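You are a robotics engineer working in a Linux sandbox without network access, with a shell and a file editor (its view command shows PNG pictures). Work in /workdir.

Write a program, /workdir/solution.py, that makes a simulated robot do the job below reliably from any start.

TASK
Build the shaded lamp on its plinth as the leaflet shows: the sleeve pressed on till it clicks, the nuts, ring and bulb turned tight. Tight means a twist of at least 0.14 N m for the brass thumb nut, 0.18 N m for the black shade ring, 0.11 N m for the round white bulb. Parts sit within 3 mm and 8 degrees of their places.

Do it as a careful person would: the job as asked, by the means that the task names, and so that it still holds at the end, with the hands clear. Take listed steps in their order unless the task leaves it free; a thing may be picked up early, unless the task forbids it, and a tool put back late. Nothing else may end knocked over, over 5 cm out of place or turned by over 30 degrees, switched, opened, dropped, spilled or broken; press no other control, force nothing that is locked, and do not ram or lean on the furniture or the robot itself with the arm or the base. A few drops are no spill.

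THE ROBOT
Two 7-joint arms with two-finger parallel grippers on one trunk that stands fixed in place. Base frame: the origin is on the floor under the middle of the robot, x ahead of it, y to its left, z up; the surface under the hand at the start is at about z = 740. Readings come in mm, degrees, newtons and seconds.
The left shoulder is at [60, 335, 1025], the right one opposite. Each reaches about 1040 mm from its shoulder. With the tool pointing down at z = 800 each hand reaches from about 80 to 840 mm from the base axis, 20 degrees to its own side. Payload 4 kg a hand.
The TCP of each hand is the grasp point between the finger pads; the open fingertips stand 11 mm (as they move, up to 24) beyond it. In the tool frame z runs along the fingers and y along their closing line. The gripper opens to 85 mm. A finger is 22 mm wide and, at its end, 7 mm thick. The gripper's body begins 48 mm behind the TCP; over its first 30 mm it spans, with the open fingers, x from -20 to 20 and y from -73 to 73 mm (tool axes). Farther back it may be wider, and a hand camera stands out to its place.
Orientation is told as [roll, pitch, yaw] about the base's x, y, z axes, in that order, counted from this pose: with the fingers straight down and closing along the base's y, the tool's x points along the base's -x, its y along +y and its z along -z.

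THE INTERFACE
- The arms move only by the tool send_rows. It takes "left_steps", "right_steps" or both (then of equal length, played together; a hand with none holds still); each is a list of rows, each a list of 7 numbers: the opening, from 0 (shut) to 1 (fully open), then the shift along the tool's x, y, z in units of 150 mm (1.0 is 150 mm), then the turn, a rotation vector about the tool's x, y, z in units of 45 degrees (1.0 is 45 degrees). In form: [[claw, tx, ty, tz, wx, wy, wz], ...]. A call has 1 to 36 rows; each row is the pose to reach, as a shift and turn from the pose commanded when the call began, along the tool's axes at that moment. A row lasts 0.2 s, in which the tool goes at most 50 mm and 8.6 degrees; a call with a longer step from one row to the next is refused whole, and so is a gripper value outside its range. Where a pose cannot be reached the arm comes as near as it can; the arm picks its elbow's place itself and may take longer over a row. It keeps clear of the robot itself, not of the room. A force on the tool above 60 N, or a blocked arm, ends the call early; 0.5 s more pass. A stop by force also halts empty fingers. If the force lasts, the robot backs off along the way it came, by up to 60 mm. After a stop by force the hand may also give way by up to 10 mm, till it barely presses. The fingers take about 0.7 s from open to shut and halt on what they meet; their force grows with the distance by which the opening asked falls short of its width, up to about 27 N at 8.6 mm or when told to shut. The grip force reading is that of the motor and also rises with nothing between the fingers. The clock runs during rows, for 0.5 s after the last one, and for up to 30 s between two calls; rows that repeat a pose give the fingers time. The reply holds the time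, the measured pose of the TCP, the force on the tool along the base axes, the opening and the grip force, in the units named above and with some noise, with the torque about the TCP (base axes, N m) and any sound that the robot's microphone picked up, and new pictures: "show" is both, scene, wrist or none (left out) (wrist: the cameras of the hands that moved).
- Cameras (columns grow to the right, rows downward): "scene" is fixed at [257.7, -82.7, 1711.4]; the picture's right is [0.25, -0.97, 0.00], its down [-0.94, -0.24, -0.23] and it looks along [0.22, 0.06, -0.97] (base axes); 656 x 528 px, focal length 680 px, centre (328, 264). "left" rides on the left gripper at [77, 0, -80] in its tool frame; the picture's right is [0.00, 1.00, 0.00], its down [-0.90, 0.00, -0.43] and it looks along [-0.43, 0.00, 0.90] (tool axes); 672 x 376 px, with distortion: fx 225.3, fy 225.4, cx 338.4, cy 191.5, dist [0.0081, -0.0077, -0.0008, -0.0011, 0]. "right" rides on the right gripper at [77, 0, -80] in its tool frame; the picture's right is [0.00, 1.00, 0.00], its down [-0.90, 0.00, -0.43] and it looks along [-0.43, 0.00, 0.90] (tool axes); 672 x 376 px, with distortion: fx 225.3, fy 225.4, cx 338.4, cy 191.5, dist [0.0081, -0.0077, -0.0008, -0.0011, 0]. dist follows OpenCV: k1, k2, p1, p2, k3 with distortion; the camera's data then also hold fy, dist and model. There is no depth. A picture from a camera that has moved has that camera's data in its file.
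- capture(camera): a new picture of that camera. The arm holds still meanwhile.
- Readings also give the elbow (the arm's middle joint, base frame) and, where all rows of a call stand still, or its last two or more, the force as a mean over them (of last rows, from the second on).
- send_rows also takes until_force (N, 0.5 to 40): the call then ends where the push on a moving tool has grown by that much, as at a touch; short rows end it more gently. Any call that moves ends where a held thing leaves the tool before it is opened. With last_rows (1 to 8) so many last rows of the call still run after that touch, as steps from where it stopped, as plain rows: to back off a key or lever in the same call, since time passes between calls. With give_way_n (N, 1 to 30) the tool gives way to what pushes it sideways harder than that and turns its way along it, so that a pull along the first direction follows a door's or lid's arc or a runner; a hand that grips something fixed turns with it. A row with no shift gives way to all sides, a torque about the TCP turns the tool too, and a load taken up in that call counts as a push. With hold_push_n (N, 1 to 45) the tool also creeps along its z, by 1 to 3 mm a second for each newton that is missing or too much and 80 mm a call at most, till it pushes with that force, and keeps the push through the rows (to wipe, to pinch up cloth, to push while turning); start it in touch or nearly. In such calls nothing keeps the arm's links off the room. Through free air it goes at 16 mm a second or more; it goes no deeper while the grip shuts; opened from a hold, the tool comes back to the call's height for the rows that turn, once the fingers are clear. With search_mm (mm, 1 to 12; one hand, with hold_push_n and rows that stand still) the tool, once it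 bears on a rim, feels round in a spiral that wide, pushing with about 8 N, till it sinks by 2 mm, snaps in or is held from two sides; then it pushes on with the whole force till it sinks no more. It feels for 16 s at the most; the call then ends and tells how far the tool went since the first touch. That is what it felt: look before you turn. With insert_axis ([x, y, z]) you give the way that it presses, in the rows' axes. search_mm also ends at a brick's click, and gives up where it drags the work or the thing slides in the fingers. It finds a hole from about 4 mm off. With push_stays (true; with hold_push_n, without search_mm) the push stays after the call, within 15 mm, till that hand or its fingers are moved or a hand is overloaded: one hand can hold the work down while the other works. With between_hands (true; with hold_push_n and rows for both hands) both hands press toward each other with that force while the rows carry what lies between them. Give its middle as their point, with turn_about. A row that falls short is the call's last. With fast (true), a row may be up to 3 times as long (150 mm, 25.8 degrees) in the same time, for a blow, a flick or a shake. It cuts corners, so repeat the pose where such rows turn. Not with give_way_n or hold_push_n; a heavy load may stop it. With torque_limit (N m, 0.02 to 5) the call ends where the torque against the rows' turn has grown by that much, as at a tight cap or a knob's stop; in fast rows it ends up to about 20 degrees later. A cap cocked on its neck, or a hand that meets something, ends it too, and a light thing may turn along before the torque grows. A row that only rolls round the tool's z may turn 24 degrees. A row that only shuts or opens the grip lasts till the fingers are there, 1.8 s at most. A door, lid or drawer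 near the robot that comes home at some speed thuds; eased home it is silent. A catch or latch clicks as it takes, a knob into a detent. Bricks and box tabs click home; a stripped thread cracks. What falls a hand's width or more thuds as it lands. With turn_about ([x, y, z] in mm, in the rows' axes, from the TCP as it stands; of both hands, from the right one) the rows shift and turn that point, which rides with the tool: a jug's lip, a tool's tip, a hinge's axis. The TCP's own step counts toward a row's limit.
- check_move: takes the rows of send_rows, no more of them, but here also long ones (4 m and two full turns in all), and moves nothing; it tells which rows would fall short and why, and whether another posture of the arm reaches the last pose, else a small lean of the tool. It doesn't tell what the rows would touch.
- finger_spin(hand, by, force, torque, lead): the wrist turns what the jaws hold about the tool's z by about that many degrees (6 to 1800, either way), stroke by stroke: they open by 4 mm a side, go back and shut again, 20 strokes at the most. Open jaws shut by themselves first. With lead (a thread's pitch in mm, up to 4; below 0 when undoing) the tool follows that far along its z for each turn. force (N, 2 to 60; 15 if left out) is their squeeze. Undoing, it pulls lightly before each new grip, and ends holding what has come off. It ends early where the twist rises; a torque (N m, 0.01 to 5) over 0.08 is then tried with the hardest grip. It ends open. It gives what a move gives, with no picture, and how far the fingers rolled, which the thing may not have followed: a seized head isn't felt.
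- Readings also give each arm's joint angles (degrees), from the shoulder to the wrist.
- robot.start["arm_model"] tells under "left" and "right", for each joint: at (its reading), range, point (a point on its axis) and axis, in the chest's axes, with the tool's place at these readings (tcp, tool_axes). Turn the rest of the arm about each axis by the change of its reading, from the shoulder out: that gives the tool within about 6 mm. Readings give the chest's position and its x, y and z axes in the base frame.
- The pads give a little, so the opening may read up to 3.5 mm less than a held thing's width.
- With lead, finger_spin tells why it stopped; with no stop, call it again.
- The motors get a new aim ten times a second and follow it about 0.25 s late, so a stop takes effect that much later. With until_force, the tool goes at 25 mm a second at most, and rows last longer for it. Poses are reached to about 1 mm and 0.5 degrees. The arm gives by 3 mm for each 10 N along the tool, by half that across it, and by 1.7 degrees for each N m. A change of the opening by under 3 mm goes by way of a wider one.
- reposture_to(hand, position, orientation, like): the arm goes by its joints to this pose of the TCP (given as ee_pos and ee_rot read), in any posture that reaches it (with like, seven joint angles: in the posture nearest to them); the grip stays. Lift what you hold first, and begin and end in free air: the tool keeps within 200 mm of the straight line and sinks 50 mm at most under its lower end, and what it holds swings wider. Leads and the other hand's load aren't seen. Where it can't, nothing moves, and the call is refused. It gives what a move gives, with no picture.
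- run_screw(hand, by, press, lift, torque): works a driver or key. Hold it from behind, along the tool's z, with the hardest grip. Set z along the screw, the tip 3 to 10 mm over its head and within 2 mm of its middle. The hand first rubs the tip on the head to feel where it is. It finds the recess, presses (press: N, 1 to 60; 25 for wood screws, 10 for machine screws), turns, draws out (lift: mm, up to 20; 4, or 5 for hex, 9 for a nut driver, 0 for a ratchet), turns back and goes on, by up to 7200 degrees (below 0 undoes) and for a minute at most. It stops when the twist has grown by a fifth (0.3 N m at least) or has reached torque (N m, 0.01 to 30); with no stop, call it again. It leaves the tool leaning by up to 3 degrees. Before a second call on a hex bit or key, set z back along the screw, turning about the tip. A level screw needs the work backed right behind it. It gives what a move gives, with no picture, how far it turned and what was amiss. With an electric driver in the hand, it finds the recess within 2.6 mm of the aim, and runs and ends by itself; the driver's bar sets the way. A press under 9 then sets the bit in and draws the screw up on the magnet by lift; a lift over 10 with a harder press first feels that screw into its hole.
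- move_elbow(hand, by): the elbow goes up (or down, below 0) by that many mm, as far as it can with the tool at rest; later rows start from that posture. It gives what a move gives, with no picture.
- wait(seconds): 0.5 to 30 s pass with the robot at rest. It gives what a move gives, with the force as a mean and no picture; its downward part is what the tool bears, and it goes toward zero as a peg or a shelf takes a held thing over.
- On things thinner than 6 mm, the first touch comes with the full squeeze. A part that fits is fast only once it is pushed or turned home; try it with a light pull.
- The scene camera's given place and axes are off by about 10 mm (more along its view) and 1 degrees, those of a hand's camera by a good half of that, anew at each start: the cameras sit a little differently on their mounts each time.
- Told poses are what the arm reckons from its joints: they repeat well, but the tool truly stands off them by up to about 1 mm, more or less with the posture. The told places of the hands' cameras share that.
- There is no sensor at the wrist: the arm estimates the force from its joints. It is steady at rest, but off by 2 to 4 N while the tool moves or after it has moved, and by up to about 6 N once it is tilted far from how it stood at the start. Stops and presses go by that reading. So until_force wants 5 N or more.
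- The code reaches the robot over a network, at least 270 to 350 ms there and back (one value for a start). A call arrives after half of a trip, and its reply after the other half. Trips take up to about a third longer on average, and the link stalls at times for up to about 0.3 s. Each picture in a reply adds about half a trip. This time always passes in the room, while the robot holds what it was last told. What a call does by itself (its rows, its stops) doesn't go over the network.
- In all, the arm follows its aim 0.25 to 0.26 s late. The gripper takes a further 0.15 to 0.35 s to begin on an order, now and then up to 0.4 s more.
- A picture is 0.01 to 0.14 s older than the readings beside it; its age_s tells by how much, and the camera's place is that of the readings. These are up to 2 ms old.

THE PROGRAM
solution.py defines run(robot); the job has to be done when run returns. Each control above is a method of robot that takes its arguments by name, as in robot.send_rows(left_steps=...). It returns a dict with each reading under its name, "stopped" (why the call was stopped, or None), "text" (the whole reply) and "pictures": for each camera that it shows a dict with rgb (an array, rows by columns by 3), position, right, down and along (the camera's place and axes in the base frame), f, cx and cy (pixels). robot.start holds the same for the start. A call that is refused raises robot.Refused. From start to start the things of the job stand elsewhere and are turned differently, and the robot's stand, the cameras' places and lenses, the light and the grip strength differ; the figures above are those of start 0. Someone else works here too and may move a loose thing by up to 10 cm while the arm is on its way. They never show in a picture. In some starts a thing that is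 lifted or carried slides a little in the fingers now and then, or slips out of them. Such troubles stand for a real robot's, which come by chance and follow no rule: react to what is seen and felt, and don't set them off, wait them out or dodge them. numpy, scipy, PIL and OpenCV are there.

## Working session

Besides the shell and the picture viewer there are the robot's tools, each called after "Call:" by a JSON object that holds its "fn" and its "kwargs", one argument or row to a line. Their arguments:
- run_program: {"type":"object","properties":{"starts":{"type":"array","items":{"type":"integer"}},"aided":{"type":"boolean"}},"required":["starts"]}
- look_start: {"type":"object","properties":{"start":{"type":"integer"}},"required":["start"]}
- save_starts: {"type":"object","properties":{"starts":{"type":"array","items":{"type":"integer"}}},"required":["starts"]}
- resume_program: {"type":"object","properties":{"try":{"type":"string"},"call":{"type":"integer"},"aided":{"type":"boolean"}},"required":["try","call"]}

Start 0 reads:
time: 0.0
left_ee_pos: [439.7, 132.2, 1056.3]
left_ee_rot: [-0.1, 0.1, 0.0]
left_ft_force: [0.0, 0.0, 0.0]
left_torque: [0.0, 0.0, 0.0]
left_grip_width: 85.2
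left_finger_force: 0.0
left_joint angles: [-2.5, 22.0, -43.7, 83.7, 15.1, 80.4, 138.3]
left_elbow: [213.1, 343.9, 1417.2]
right_ee_pos: [486.0, -243.5, 1000.5]
right_ee_rot: [0.0, -0.1, 0.0]
right_ft_force: [0.0, 0.0, 0.0]
right_torque: [0.0, 0.0, 0.0]
right_grip_width: 85.2
right_finger_force: 0.0
right_joint angles: [-25.0, 29.8, -56.8, 90.0, 25.6, 74.1, 144.6]
right_elbow: [242.0, -424.0, 1393.0]
chest position: [-0.2, -0.1, 1024.8]
chest axes: [[1.0, 0.0004, 0.0], [-0.0004, 1.0, 0.0], [0.0, 0.0, 1.0]]
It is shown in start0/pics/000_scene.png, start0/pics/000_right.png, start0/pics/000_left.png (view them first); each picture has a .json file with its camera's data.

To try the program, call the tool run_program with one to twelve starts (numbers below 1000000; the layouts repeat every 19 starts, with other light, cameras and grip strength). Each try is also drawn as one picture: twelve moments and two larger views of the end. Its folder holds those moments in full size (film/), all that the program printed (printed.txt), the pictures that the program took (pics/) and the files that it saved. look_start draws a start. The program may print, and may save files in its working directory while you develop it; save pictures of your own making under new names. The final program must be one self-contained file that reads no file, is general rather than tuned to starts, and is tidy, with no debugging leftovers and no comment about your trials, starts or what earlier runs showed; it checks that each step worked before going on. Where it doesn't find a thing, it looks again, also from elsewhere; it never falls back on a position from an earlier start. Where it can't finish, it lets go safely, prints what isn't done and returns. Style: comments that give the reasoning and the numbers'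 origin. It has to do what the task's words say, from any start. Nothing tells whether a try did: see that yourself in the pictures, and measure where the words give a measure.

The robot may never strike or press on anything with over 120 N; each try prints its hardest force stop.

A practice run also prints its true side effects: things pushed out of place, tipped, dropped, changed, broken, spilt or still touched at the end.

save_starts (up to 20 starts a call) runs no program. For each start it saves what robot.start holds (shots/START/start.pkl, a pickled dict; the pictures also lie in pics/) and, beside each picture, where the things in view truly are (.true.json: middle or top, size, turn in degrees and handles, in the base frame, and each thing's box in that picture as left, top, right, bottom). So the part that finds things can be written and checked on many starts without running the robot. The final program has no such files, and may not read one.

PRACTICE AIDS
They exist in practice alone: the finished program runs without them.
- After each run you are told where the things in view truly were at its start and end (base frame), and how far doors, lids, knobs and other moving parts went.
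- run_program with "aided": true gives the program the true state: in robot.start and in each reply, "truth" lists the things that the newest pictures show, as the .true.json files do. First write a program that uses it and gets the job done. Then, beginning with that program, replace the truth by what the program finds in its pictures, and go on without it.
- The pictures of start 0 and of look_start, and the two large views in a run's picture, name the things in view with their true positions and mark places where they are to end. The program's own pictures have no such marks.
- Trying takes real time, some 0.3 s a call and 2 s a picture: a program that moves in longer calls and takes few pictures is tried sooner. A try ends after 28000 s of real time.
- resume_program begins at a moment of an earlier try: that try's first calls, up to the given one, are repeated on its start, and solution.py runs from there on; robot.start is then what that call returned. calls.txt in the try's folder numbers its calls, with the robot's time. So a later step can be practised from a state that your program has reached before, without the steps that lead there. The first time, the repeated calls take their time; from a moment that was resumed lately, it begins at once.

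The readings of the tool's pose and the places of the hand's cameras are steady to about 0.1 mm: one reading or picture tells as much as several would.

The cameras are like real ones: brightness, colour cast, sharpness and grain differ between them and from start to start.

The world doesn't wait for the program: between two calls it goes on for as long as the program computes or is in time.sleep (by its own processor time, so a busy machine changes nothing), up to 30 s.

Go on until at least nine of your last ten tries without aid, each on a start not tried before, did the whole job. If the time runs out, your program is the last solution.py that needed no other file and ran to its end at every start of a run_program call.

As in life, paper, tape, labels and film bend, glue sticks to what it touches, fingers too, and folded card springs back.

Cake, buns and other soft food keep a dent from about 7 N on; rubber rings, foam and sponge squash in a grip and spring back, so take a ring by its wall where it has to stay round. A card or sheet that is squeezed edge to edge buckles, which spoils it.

```bash
cd /workdir; ls -laR . | head -50; nproc; free -g; python3 -c "import cv2, numpy, scipy; print(cv2.__version__, numpy.__version__, scipy.__version__)"; pip list 2>/dev/null
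```

```text
.:
total 16
drwxr-xr-x  4 agent agent 4096 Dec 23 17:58 .
drwxr-xr-x 22 root  root  4096 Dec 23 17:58 ..
drwxr-xr-x  2 agent agent 4096 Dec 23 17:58 pics
drwxr-xr-x  3 agent agent 4096 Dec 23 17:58 start0

./pics:
total 8
drwxr-xr-x 2 agent agent 4096 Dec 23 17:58 .
drwxr-xr-x 4 agent agent 4096 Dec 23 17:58 ..

./start0:
total 12
drwxr-xr-x 3 agent agent 4096 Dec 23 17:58 .
drwxr-xr-x 4 agent agent 4096 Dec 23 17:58 ..
drwxr-xr-x 2 agent agent 4096 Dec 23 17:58 pics

./start0/pics:
total 1308
drwxr-xr-x 2 agent agent   4096 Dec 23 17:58 .
drwxr-xr-x 3 agent agent   4096 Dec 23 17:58 ..
-rw-r--r-- 1 agent agent    275 Jan  1  1970 000_left.json
-rw-r--r-- 1 agent agent 362776 Jan  1  1970 000_left.png
-rw-r--r-- 1 agent agent    274 Jan  1  1970 000_right.json
-rw-r--r-- 1 agent agent 409300 Jan  1  1970 000_right.png
-rw-r--r-- 1 agent agent    194 Jan  1  1970 000_scene.json
-rw-r--r-- 1 agent agent 542381 Jan  1  1970 000_scene.png
2
               total        used        free      shared  buff/cache   available
Mem:               3           0           3           0           0           3
Swap:              0           0           0
4.12.0 2.3.5 1.16.1
```

View /workdir/start0/pics/000_scene.png

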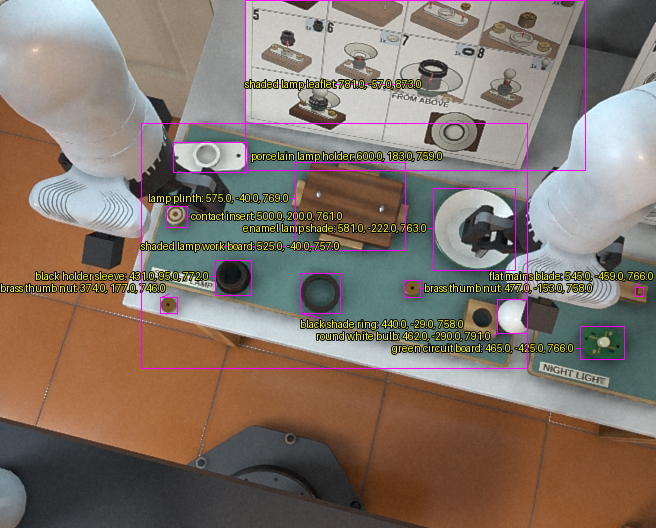

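View /workdir/start0/pics/000_right.png

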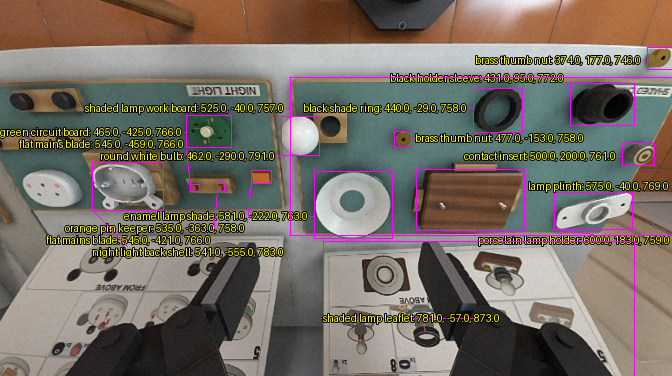

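View /workdir/start0/pics/000_left.png

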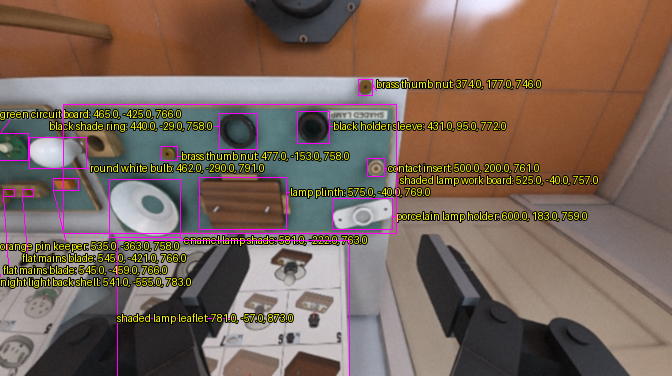

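Call:
{"fn": "save_starts", "kwargs": {
  "starts": [0,1,2,3,4,5,6,7,8,9,10,11,12,13,14,15,16,17,18]
}}

```text
shots/0: start.pkl, pics/000_scene.true.json, pics/000_right.true.json, pics/000_left.true.json
shots/1: start.pkl, pics/000_scene.true.json, pics/000_right.true.json, pics/000_left.true.json
shots/2: start.pkl, pics/000_scene.true.json, pics/000_right.true.json, pics/000_left.true.json
shots/3: start.pkl, pics/000_scene.true.json, pics/000_right.true.json, pics/000_left.true.json
shots/4: start.pkl, pics/000_scene.true.json, pics/000_right.true.json, pics/000_left.true.json
shots/5: start.pkl, pics/000_scene.true.json, pics/000_right.true.json, pics/000_left.true.json
shots/6: start.pkl, pics/000_scene.true.json, pics/000_right.true.json, pics/000_left.true.json
shots/7: start.pkl, pics/000_scene.true.json, pics/000_right.true.json, pics/000_left.true.json
shots/8: start.pkl, pics/000_scene.true.json, pics/000_right.true.json, pics/000_left.true.json
shots/9: start.pkl, pics/000_scene.true.json, pics/000_right.true.json, pics/000_left.true.json
shots/10: start.pkl, pics/000_scene.true.json, pics/000_right.true.json, pics/000_left.true.json
shots/11: start.pkl, pics/000_scene.true.json, pics/000_right.true.json, pics/000_left.true.json
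shots/12: start.pkl, pics/000_scene.true.json, pics/000_right.true.json, pics/000_left.true.json
shots/13: start.pkl, pics/000_scene.true.json, pics/000_right.true.json, pics/000_left.true.json
shots/14: start.pkl, pics/000_scene.true.json, pics/000_right.true.json, pics/000_left.true.json
shots/15: start.pkl, pics/000_scene.true.json, pics/000_right.true.json, pics/000_left.true.json
shots/16: start.pkl, pics/000_scene.true.json, pics/000_right.true.json, pics/000_left.true.json
shots/17: start.pkl, pics/000_scene.true.json, pics/000_right.true.json, pics/000_left.true.json
shots/18: start.pkl, pics/000_scene.true.json, pics/000_right.true.json, pics/000_left.true.json
```

```bash
cd /workdir; cat start0/pics/*.json; ls -R shots | head -40
```

```text
{"position": [363.5, 132.1, 1136.5], "right": [-0.0002, 1.0, -0.0008], "down": [0.9029, 0.0005, 0.4299], "along": [0.4299, -0.0007, -0.9029], "f": 225.3, "cx": 338.4, "cy": 191.5, "fy": 225.4, "dist": [0.0081, -0.0077, -0.0008, -0.0011, 0], "model": "radial", "age_s": 0.052}{"position": [409.1, -243.1, 1080.3], "right": [-0.0004, 1.0, 0.0004], "down": [0.9015, 0.0002, 0.4328], "along": [0.4328, 0.0005, -0.9015], "f": 225.3, "cx": 338.4, "cy": 191.5, "fy": 225.4, "dist": [0.0081, -0.0077, -0.0008, -0.0011, 0], "model": "radial", "age_s": 0.039}{"position": [257.7, -82.7, 1711.4], "right": [0.2497, -0.9683, 0.0], "down": [-0.9428, -0.2431, -0.2283], "along": [0.221, 0.057, -0.9736], "f": 680.5, "cx": 328.0, "cy": 264.0, "age_s": 0.064}shots:
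0
1
10
11
12
13
14
15
16
17
18
2
3
4
5
6
7
8
9

shots/0:
pics
start.pkl

shots/0/pics:
000_left.json
000_left.png
000_left.true.json
000_right.json
000_right.png
000_right.true.json
000_scene.json
000_scene.png
000_scene.true.json

shots/1:
pics
start.pkl
```

```bash
cd /workdir; cat shots/0/pics/000_scene.true.json; echo; python3 -c "
import pickle
s=pickle.load(open('shots/0/start.pkl','rb'))
for k,v in s.items():
    if k=='pictures':
        for c,p in v.items(): print(c,{a:(b if a!='rgb' else b.shape) for a,b in p.items()})
    else: print(k,repr(v))
"
```

```text
{"time_s": 0.0, "things": [{"name": "porcelain lamp holder", "centre": [600.0, 183.0, 759.0], "size": [116.0, 44.0, 14.0], "yaw": -74.0, "tilt": 0, "foot_top_z": [752.0, 766.0], "box": [173, 142, 247, 172]}, {"name": "contact insert", "centre": [500.0, 200.0, 761.0], "size": [28.0, 28.0, 18.0], "yaw": -132.0, "tilt": 0, "foot_top_z": [752.0, 770.0], "box": [166, 206, 187, 227]}, {"name": "enamel lamp shade", "centre": [581.0, -222.0, 763.0], "size": [120.0, 120.0, 21.0], "yaw": -104.0, "tilt": 0, "foot_top_z": [752.0, 773.0], "box": [433, 188, 515, 270]}, {"name": "brass thumb nut", "centre": [374.0, 177.0, 746.0], "size": [22.0, 22.0, 12.0], "yaw": 19.0, "tilt": 0, "foot_top_z": [740.0, 752.0], "box": [160, 297, 177, 313]}, {"name": "brass thumb nut", "centre": [477.0, -153.0, 758.0], "size": [22.0, 22.0, 12.0], "yaw": -45.0, "tilt": 0, "foot_top_z": [752.0, 764.0], "box": [404, 280, 420, 297]}, {"name": "black holder sleeve", "centre": [431.0, 95.0, 772.0], "size": [50.0, 50.0, 40.0], "yaw": -157.0, "tilt": 0, "foot_top_z": [752.0, 792.0], "box": [215, 260, 251, 295]}, {"name": "black shade ring", "centre": [440.0, -29.0, 758.0], "size": [56.0, 56.0, 13.0], "yaw": 110.0, "tilt": 0, "foot_top_z": [752.0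, 765.0], "box": [300, 273, 340, 313]}, {"name": "round white bulb", "centre": [462.0, -290.0, 791.0], "size": [45.0, 45.0, 78.0], "yaw": -141.0, "tilt": 0, "foot_top_z": [752.0, 831.0], "box": [497, 299, 527, 333]}, {"name": "orange pin keeper", "centre": [535.0, -363.0, 758.0], "size": [26.0, 17.0, 12.0], "yaw": -90.0, "tilt": 0, "foot_top_z": [752.0, 764.0]}, {"name": "flat mains blade", "centre": [545.0, -421.0, 766.0], "size": [6.0, 10.0, 27.0], "yaw": -90.0, "tilt": 0, "foot_top_z": [753.0, 780.0]}, {"name": "green circuit board", "centre": [465.0, -425.0, 766.0], "size": [60.0, 43.0, 12.0], "yaw": -90.0, "tilt": 0, "foot_top_z": [760.0, 772.0], "box": [580, 326, 624, 359]}, {"name": "flat mains blade", "centre": [545.0, -459.0, 766.0], "size": [6.0, 10.0, 27.0], "yaw": -90.0, "tilt": 0, "foot_top_z": [753.0, 780.0], "box": [635, 287, 643, 296]}, {"name": "lamp plinth", "centre": [575.0, -40.0, 769.0], "size": [140.0, 100.0, 35.0], "yaw": -90.0, "tilt": 0, "foot_top_z": [752.0, 787.0], "box": [295, 162, 405, 250]}, {"name": "shaded lamp work board", "centre": [525.0, -40.0, 757.0], "size": [536.0, 250.0, 34.0], "yaw": -90.0, "tilt": 0, "foot_top_z": [740.0, 774.0], "box": [141, 123, 527, 368]}, {"name": "shaded lamp leaflet", "centre": [781.0, -57.0, 873.0], "size": [420.0, 193.0, 265.0], "yaw": -87.0, "tilt": 0, "foot_top_z": [740.0, 1005.0], "box": [245, 0, 585, 170]}, {"name": "night light back shell", "centre": [541.0, -555.0, 783.0], "size": [85.0, 71.0, 21.0], "yaw": -90.0, "tilt": 0, "foot_top_z": [772.0, 793.0]}]}
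stopped None
text 'time: 0.0\nleft_ee_pos: [439.7, 132.2, 1056.3]\nleft_ee_rot: [-0.1, 0.1, 0.0]\nleft_ft_force: [0.0, 0.0, 0.0]\nleft_torque: [0.0, 0.0, 0.0]\nleft_grip_width: 85.2\nleft_finger_force: 0.0\nleft_joint angles: [-2.5, 22.0, -43.7, 83.7, 15.1, 80.4, 138.3]\nleft_elbow: [213.1, 343.9, 1417.2]\nright_ee_pos: [486.0, -243.5, 1000.5]\nright_ee_rot: [0.0, -0.1, 0.0]\nright_ft_force: [0.0, 0.0, 0.0]\nright_torque: [0.0, 0.0, 0.0]\nright_grip_width: 85.2\nright_finger_force: 0.0\nright_joint angles: [-25.0, 29.8, -56.8, 90.0, 25.6, 74.1, 144.6]\nright_elbow: [242.0, -424.0, 1393.0]\nchest position: [-0.2, -0.1, 1024.8]\nchest axes: [[1.0, 0.0004, 0.0], [-0.0004, 1.0, 0.0], [0.0, 0.0, 1.0]]'
time 0.0
left_ee_pos [439.7, 132.2, 1056.3]
left_ee_rot [-0.1, 0.1, 0.0]
left_ft_force [0.0, 0.0, 0.0]
left_torque [0.0, 0.0, 0.0]
left_grip_width 85.2
left_finger_force 0.0
left_joint angles [-2.5, 22.0, -43.7, 83.7, 15.1, 80.4, 138.3]
left_elbow [213.1, 343.9, 1417.2]
right_ee_pos [486.0, -243.5, 1000.5]
right_ee_rot [0.0, -0.1, 0.0]
right_ft_force [0.0, 0.0, 0.0]
right_torque [0.0, 0.0, 0.0]
right_grip_width 85.2
right_finger_force 0.0
right_joint angles [-25.0, 29.8, -56.8, 90.0, 25.6, 74.1, 144.6]
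right_elbow [242.0, -424.0, 1393.0]
chest position [-0.2, -0.1, 1024.8]
chest axes [[1.0, 0.0004, 0.0], [-0.0004, 1.0, 0.0], [0.0, 0.0, 1.0]]
scene {'position': array([ 257.7,  -82.7, 1711.4]), 'right': array([ 0.2497, -0.9683,  0.    ]), 'down': array([-0.9428, -0.2431, -0.2283]), 'along': array([ 0.221 ,  0.057 , -0.9736]), 'f': 680.5, 'cx': 328.0, 'cy': 264.0, 'age_s': 0.064, 'rgb': (528, 656, 3)}
right {'position': array([ 409.1, -243.1, 1080.3]), 'right': array([-4.e-04,  1.e+00,  4.e-04]), 'down': array([9.015e-01, 2.000e-04, 4.328e-01]), 'along': array([ 4.328e-01,  5.000e-04, -9.015e-01]), 'f': 225.3, 'cx': 338.4, 'cy': 191.5, 'fy': 225.4, 'dist': array([ 0.0081, -0.0077, -0.0008, -0.0011,  0.    ]), 'model': 'radial', 'age_s': 0.039, 'rgb': (376, 672, 3)}
left {'position': array([ 363.5,  132.1, 1136.5]), 'right': array([-2.e-04,  1.e+00, -8.e-04]), 'down': array([9.029e-01, 5.000e-04, 4.299e-01]), 'along': array([ 4.299e-01, -7.000e-04, -9.029e-01]), 'f': 225.3, 'cx': 338.4, 'cy': 191.5, 'fy': 225.4, 'dist': array([ 0.0081, -0.0077, -0.0008, -0.0011,  0.    ]), 'model': 'radial', 'age_s': 0.052, 'rgb': (376, 672, 3)}
arm_model {'left': {'at': [-2.46, 22.0, -43.75, 83.7, 15.12, 80.4, 138.33], 'range': [[-175.0, 175.0], [-126.0, 126.0], [-175.0, 175.0], [2.0, 145.0], [-175.0, 175.0], [-117.0, 117.0], [-175.0, 175.0]], 'point': [[60.0, 330.0, -128.4], [59.8, 335.4, 0.0], [138.2, 345.1, 195.1], [213.1, 343.7, 391.8], [362.5, 202.2, 358.6], [440.3, 132.5, 340.9], [439.9, 132.2, 173.4]], 'axis': [[0.0, 0.0, -1.0], [-0.043, 0.9991, 0.0], [0.3742, 0.0161, 0.9272], [0.6095, 0.7493, -0.259], [0.7357, -0.6563, -0.1673], [0.6654, 0.7465, -0.0019], [-0.0017, -0.0011, -1.0]], 'slides': [False, False, False, False, False, False, False], 'tcp': [439.7, 132.0, 31.4], 'tool_axes':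 [[-1.0, 0.0007, 0.0017], [0.0007, 1.0, -0.0011], [-0.0017, -0.0011, -1.0]]}, 'right': {'at': [-25.04, 29.77, -56.78, 90.01, 25.63, 74.14, 144.61], 'range': [[-175.0, 175.0], [-126.0, 126.0], [-175.0, 175.0], [2.0, 145.0], [-175.0, 175.0], [-117.0, 117.0], [-175.0, 175.0]], 'point': [[60.0, -330.0, -128.4], [57.7, -334.9, 0.0], [149.7, -384.9, 182.6], [241.6, -423.9, 367.9], [402.5, -302.8, 313.8], [485.5, -243.6, 285.0], [485.6, -243.5, 117.5]], 'axis': [[0.0, 0.0, 1.0], [0.4232, 0.906, 0.0], [-0.4499, 0.2101, -0.868], [-0.4261, 0.8037, 0.4154], [-0.7848, -0.5568, 0.2721], [-0.5788, 0.8154, -0.001], [-0.0015, 0.0001, 1.0]], 'slides': [False, False, False, False, False, False, False], 'tcp': [485.9, -243.5, -24.5], 'tool_axes': [[-1.0, 0.0003, -0.0015], [0.0003, 1.0, -0.0001], [0.0015, -0.0001, -1.0]]}}
```

```bash
cd /workdir; mkdir -p w; python3 -c "
import cv2,numpy as np
for g,ids in enumerate([range(0,6),range(6,12),range(12,19)]):
    ims=[cv2.imread(f'shots/{i}/pics/000_scene.png') for i in ids]
    while len(ims)%3: ims.append(np.zeros_like(ims[0]))
    cv2.imwrite(f'w/scenes{g}.png',np.vstack([np.hstack(ims[i:i+3]) for i in range(0,len(ims),3)]))
"
```

```text
(no output)
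```

View /workdir/w/scenes0.png

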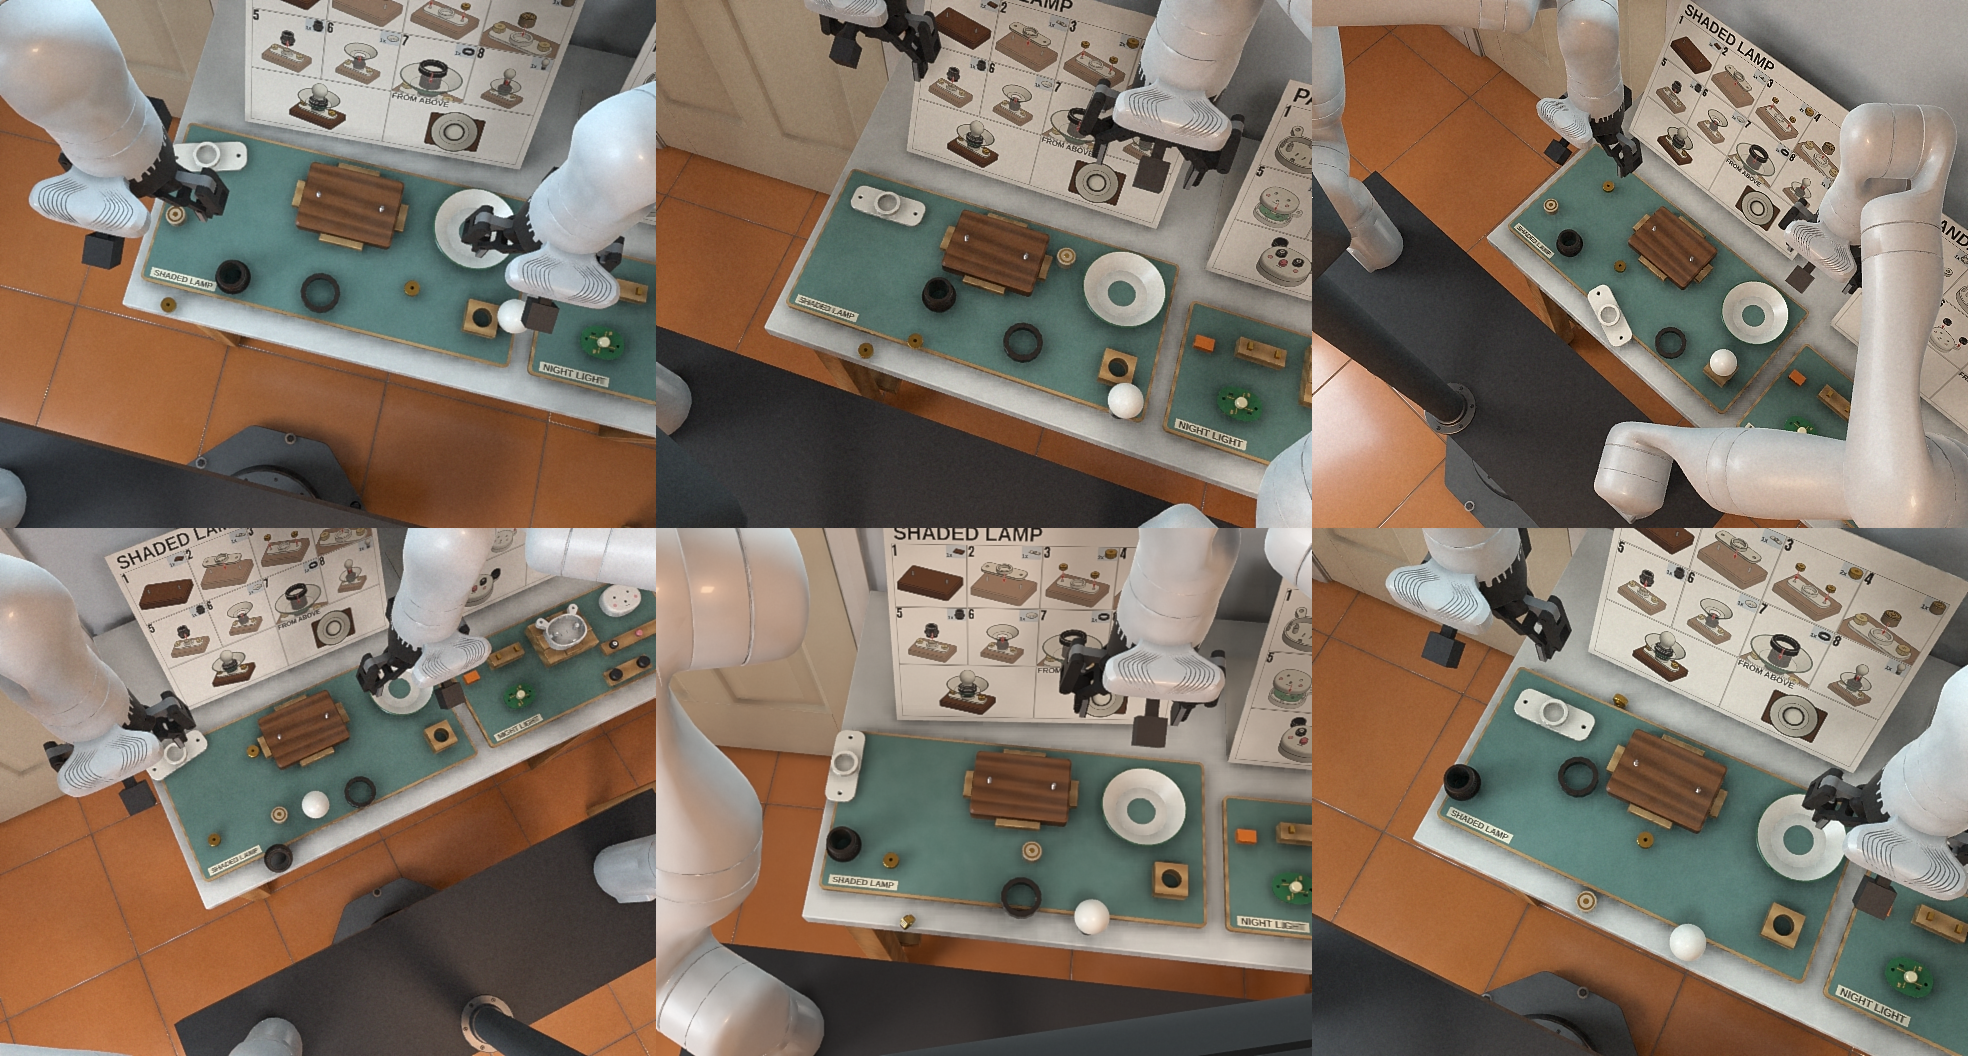

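```bash
cd /workdir; python3 -c "
import json,pickle
for i in range(19):
    T={}
    for c in ['scene','left','right']:
        for t in json.load(open(f'shots/{i}/pics/000_{c}.true.json'))['things']:
            T[(t['name'],tuple(t['centre']))]=t
    s=pickle.load(open(f'shots/{i}/start.pkl','rb'))
    print(i,s['left_ee_pos'],s['right_ee_pos'],s['chest position'],s['pictures']['scene']['position'])
    out=[]
    for (n,c),t in sorted(T.items()):
        if any(k in n for k in ['lamp','brass thumb','sleeve','shade','bulb','insert']):
            out.append(f\"{n.split()[-1]}({c[0]:.0f},{c[1]:.0f},{c[2]:.0f};{t['yaw']:.0f}{'T%d'%t['tilt'] if t['tilt'] else ''})\")
    print('   ',' '.join(out))
    if i==0: sz={}
    for (n,c),t in T.items(): sz.setdefault(n,set()).add(tuple(t['size']))
for k,v in sz.items(): print(k,v)
"
```

```text
0 [439.7, 132.2, 1056.3] [486.0, -243.5, 1000.5] [-0.2, -0.1, 1024.8] [ 257.7  -82.7 1711.4]
    sleeve(431,95,772;-157) ring(440,-29,758;110) nut(374,177,746;19) nut(477,-153,758;-45) insert(500,200,761;-132) shade(581,-222,763;-104) plinth(575,-40,769;-90) holder(600,183,759;-74) bulb(462,-290,791;-141) leaflet(781,-57,873;-87) board(525,-40,757;-90)
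1 [523.2, 146.9, 1000.5] [415.9, -198.2, 1088.4] [0.1, -0.1, 1024.9] [ -22.9 -158.3 1668.3]
    sleeve(329,15,772;80) ring(304,-120,758;71) nut(224,88,746;-16) nut(256,24,758;5) insert(450,-142,761;151) shade(425,-235,763;-90) plinth(425,-40,769;-90) holder(450,145,759;-90) bulb(255,-271,791;162) leaflet(653,-53,873;-91) board(375,-40,757;-90)
2 [375.8, 23.9, 1035.3] [422.0, -342.3, 1097.3] [-0.0, -0.2, 1024.6] [ -12.2 -405.9 2006.1]
    sleeve(300,55,772;-100) ring(285,-208,758;57) nut(332,-43,758;118) nut(439,87,758;-35) insert(334,138,761;-99) shade(425,-285,763;-90) plinth(425,-90,769;-90) holder(250,-93,758;-111T14) bulb(307,-305,791;-90) leaflet(658,-61,873;-90) board(375,-90,757;-90)
3 [465.3, 281.7, 1100.4] [454.0, -71.2, 1008.8] [-0.2, -0.0, 1024.6] [ 203.7  168.4 1714.7]
    sleeve(332,197,766;155T20) ring(378,19,758;-21) nut(410,283,758;-142) nut(527,159,758;38) insert(401,164,761;92) shade(525,-135,763;-90) plinth(525,60,769;-90) holder(581,285,759;101) bulb(382,103,791;0) leaflet(748,30,873;-91) board(475,60,757;-90)
4 [515.3, 419.0, 1046.7] [373.9, -38.8, 1095.7] [-0.0, 0.2, 1024.7] [4.0000e-01 5.7100e+01 1.7187e+03]
    sleeve(310,299,772;20) ring(263,46,758;-84) nut(216,197,750;140T90) nut(297,231,758;-101) insert(329,37,761;-88) shade(411,-116,763;-170) plinth(425,60,769;-90) holder(438,322,759;-180) bulb(237,-47,779;-15) leaflet(641,59,873;-85) board(375,60,757;-90)
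5 [521.3, 153.4, 1026.5] [475.3, -264.2, 1020.5] [0.1, 0.1, 1024.8] [ 235.9 -125.9 1687.6]
    sleeve(404,210,772;-166) ring(480,73,758;95) nut(437,-48,758;51) nut(610,71,750;85T90) insert(331,-11,749;-27) shade(525,-235,763;-90) plinth(525,-40,769;-90) holder(550,145,759;-90) bulb(334,-152,779;-42) leaflet(753,-65,873;-92) board(475,-40,757;-90)
6 [485.1, 245.8, 1020.2] [524.6, -142.3, 1013.7] [0.0, 0.0, 1024.7] [  63.7   59.1 1670.3]
    sleeve(458,288,772;87) ring(355,93,758;87) nut(336,30,758;130) nut(380,23,758;100) insert(277,52,749;-32) shade(475,-135,763;-90) plinth(475,60,769;-90) holder(470,206,759;-158) bulb(283,-142,779;165) leaflet(674,26,873;-93) board(425,60,757;-90)
7 [400.9, 226.5, 1096.5] [435.8, -145.7, 1057.0] [-0.0, 0.1, 1024.9] [ 151.2   12.6 1712.7]
    sleeve(386,211,772;-169) ring(361,-120,758;176) nut(366,279,758;17) nut(607,117,750;-135T68) insert(334,148,749;-77) shade(546,-156,763;-176) plinth(525,60,769;-90) holder(513,171,759;0) bulb(403,30,791;-51) leaflet(739,-4,873;-93) board(475,60,757;-90)
8 [523.7, 145.5, 1010.8] [478.5, -257.4, 1002.6] [-0.1, -0.1, 1024.9] [ 239.8   47.1 1726.7]
    sleeve(378,39,772;-68) ring(342,-288,754;178T17) nut(333,173,746;60) nut(388,116,758;32) insert(340,229,754;-95T31) shade(543,-196,763;92) plinth(525,-40,769;-90) holder(554,115,759;72) bulb(418,-53,791;85) leaflet(728,-18,873;-89) board(475,-40,757;-90)
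9 [486.3, 242.7, 1012.0] [439.4, -137.3, 1074.7] [-0.1, -0.0, 1024.7] [ 145.    70.8 1669.8]
    sleeve(385,268,766;151T21) ring(459,-128,758;-134) nut(477,212,758;-50) nut(491,275,758;146T9) insert(407,56,761;141) shade(575,-185,763;-90) plinth(575,10,769;-90) holder(616,168,759;-122) bulb(457,-205,791;-90) leaflet(803,45,873;-89) board(525,10,757;-90)
10 [502.7, 206.4, 1006.6] [506.1, -196.3, 993.4] [-0.1, 0.1, 1025.0] [ 559.  -272.3 1694. ]
    sleeve(488,25,772;-30) ring(571,-67,758;-66) nut(489,124,758;41) nut(578,-164,750;-92T58) insert(392,89,761;-118) shade(750,-78,763;-45) plinth(612,60,769;-45) holder(499,209,759;-45) bulb(619,-217,779;108) leaflet(769,226,873;-43) board(576,25,757;-45)
11 [521.8, 501.8, 1042.5] [375.4, -15.6, 1027.0] [0.1, -0.0, 1024.7] [-225.3 -253.9 1492.1]
    sleeve(296,168,772;96) ring(249,46,758;113T25) nut(299,255,758;-122) nut(369,387,750;67T53) insert(482,284,761;-123) shade(425,-85,763;-90) plinth(425,110,769;-90) holder(459,360,759;-173) bulb(294,-63,791;6) leaflet(625,77,873;-92) board(375,110,757;-90)Traceback (most recent call last):
  File "<string>", line 16, in <module>
    for (n,c),t in T.items(): sz.setdefault(n,set()).add(tuple(t['size']))
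                                                               ~^^^^^^^^
KeyError: 'size'
```

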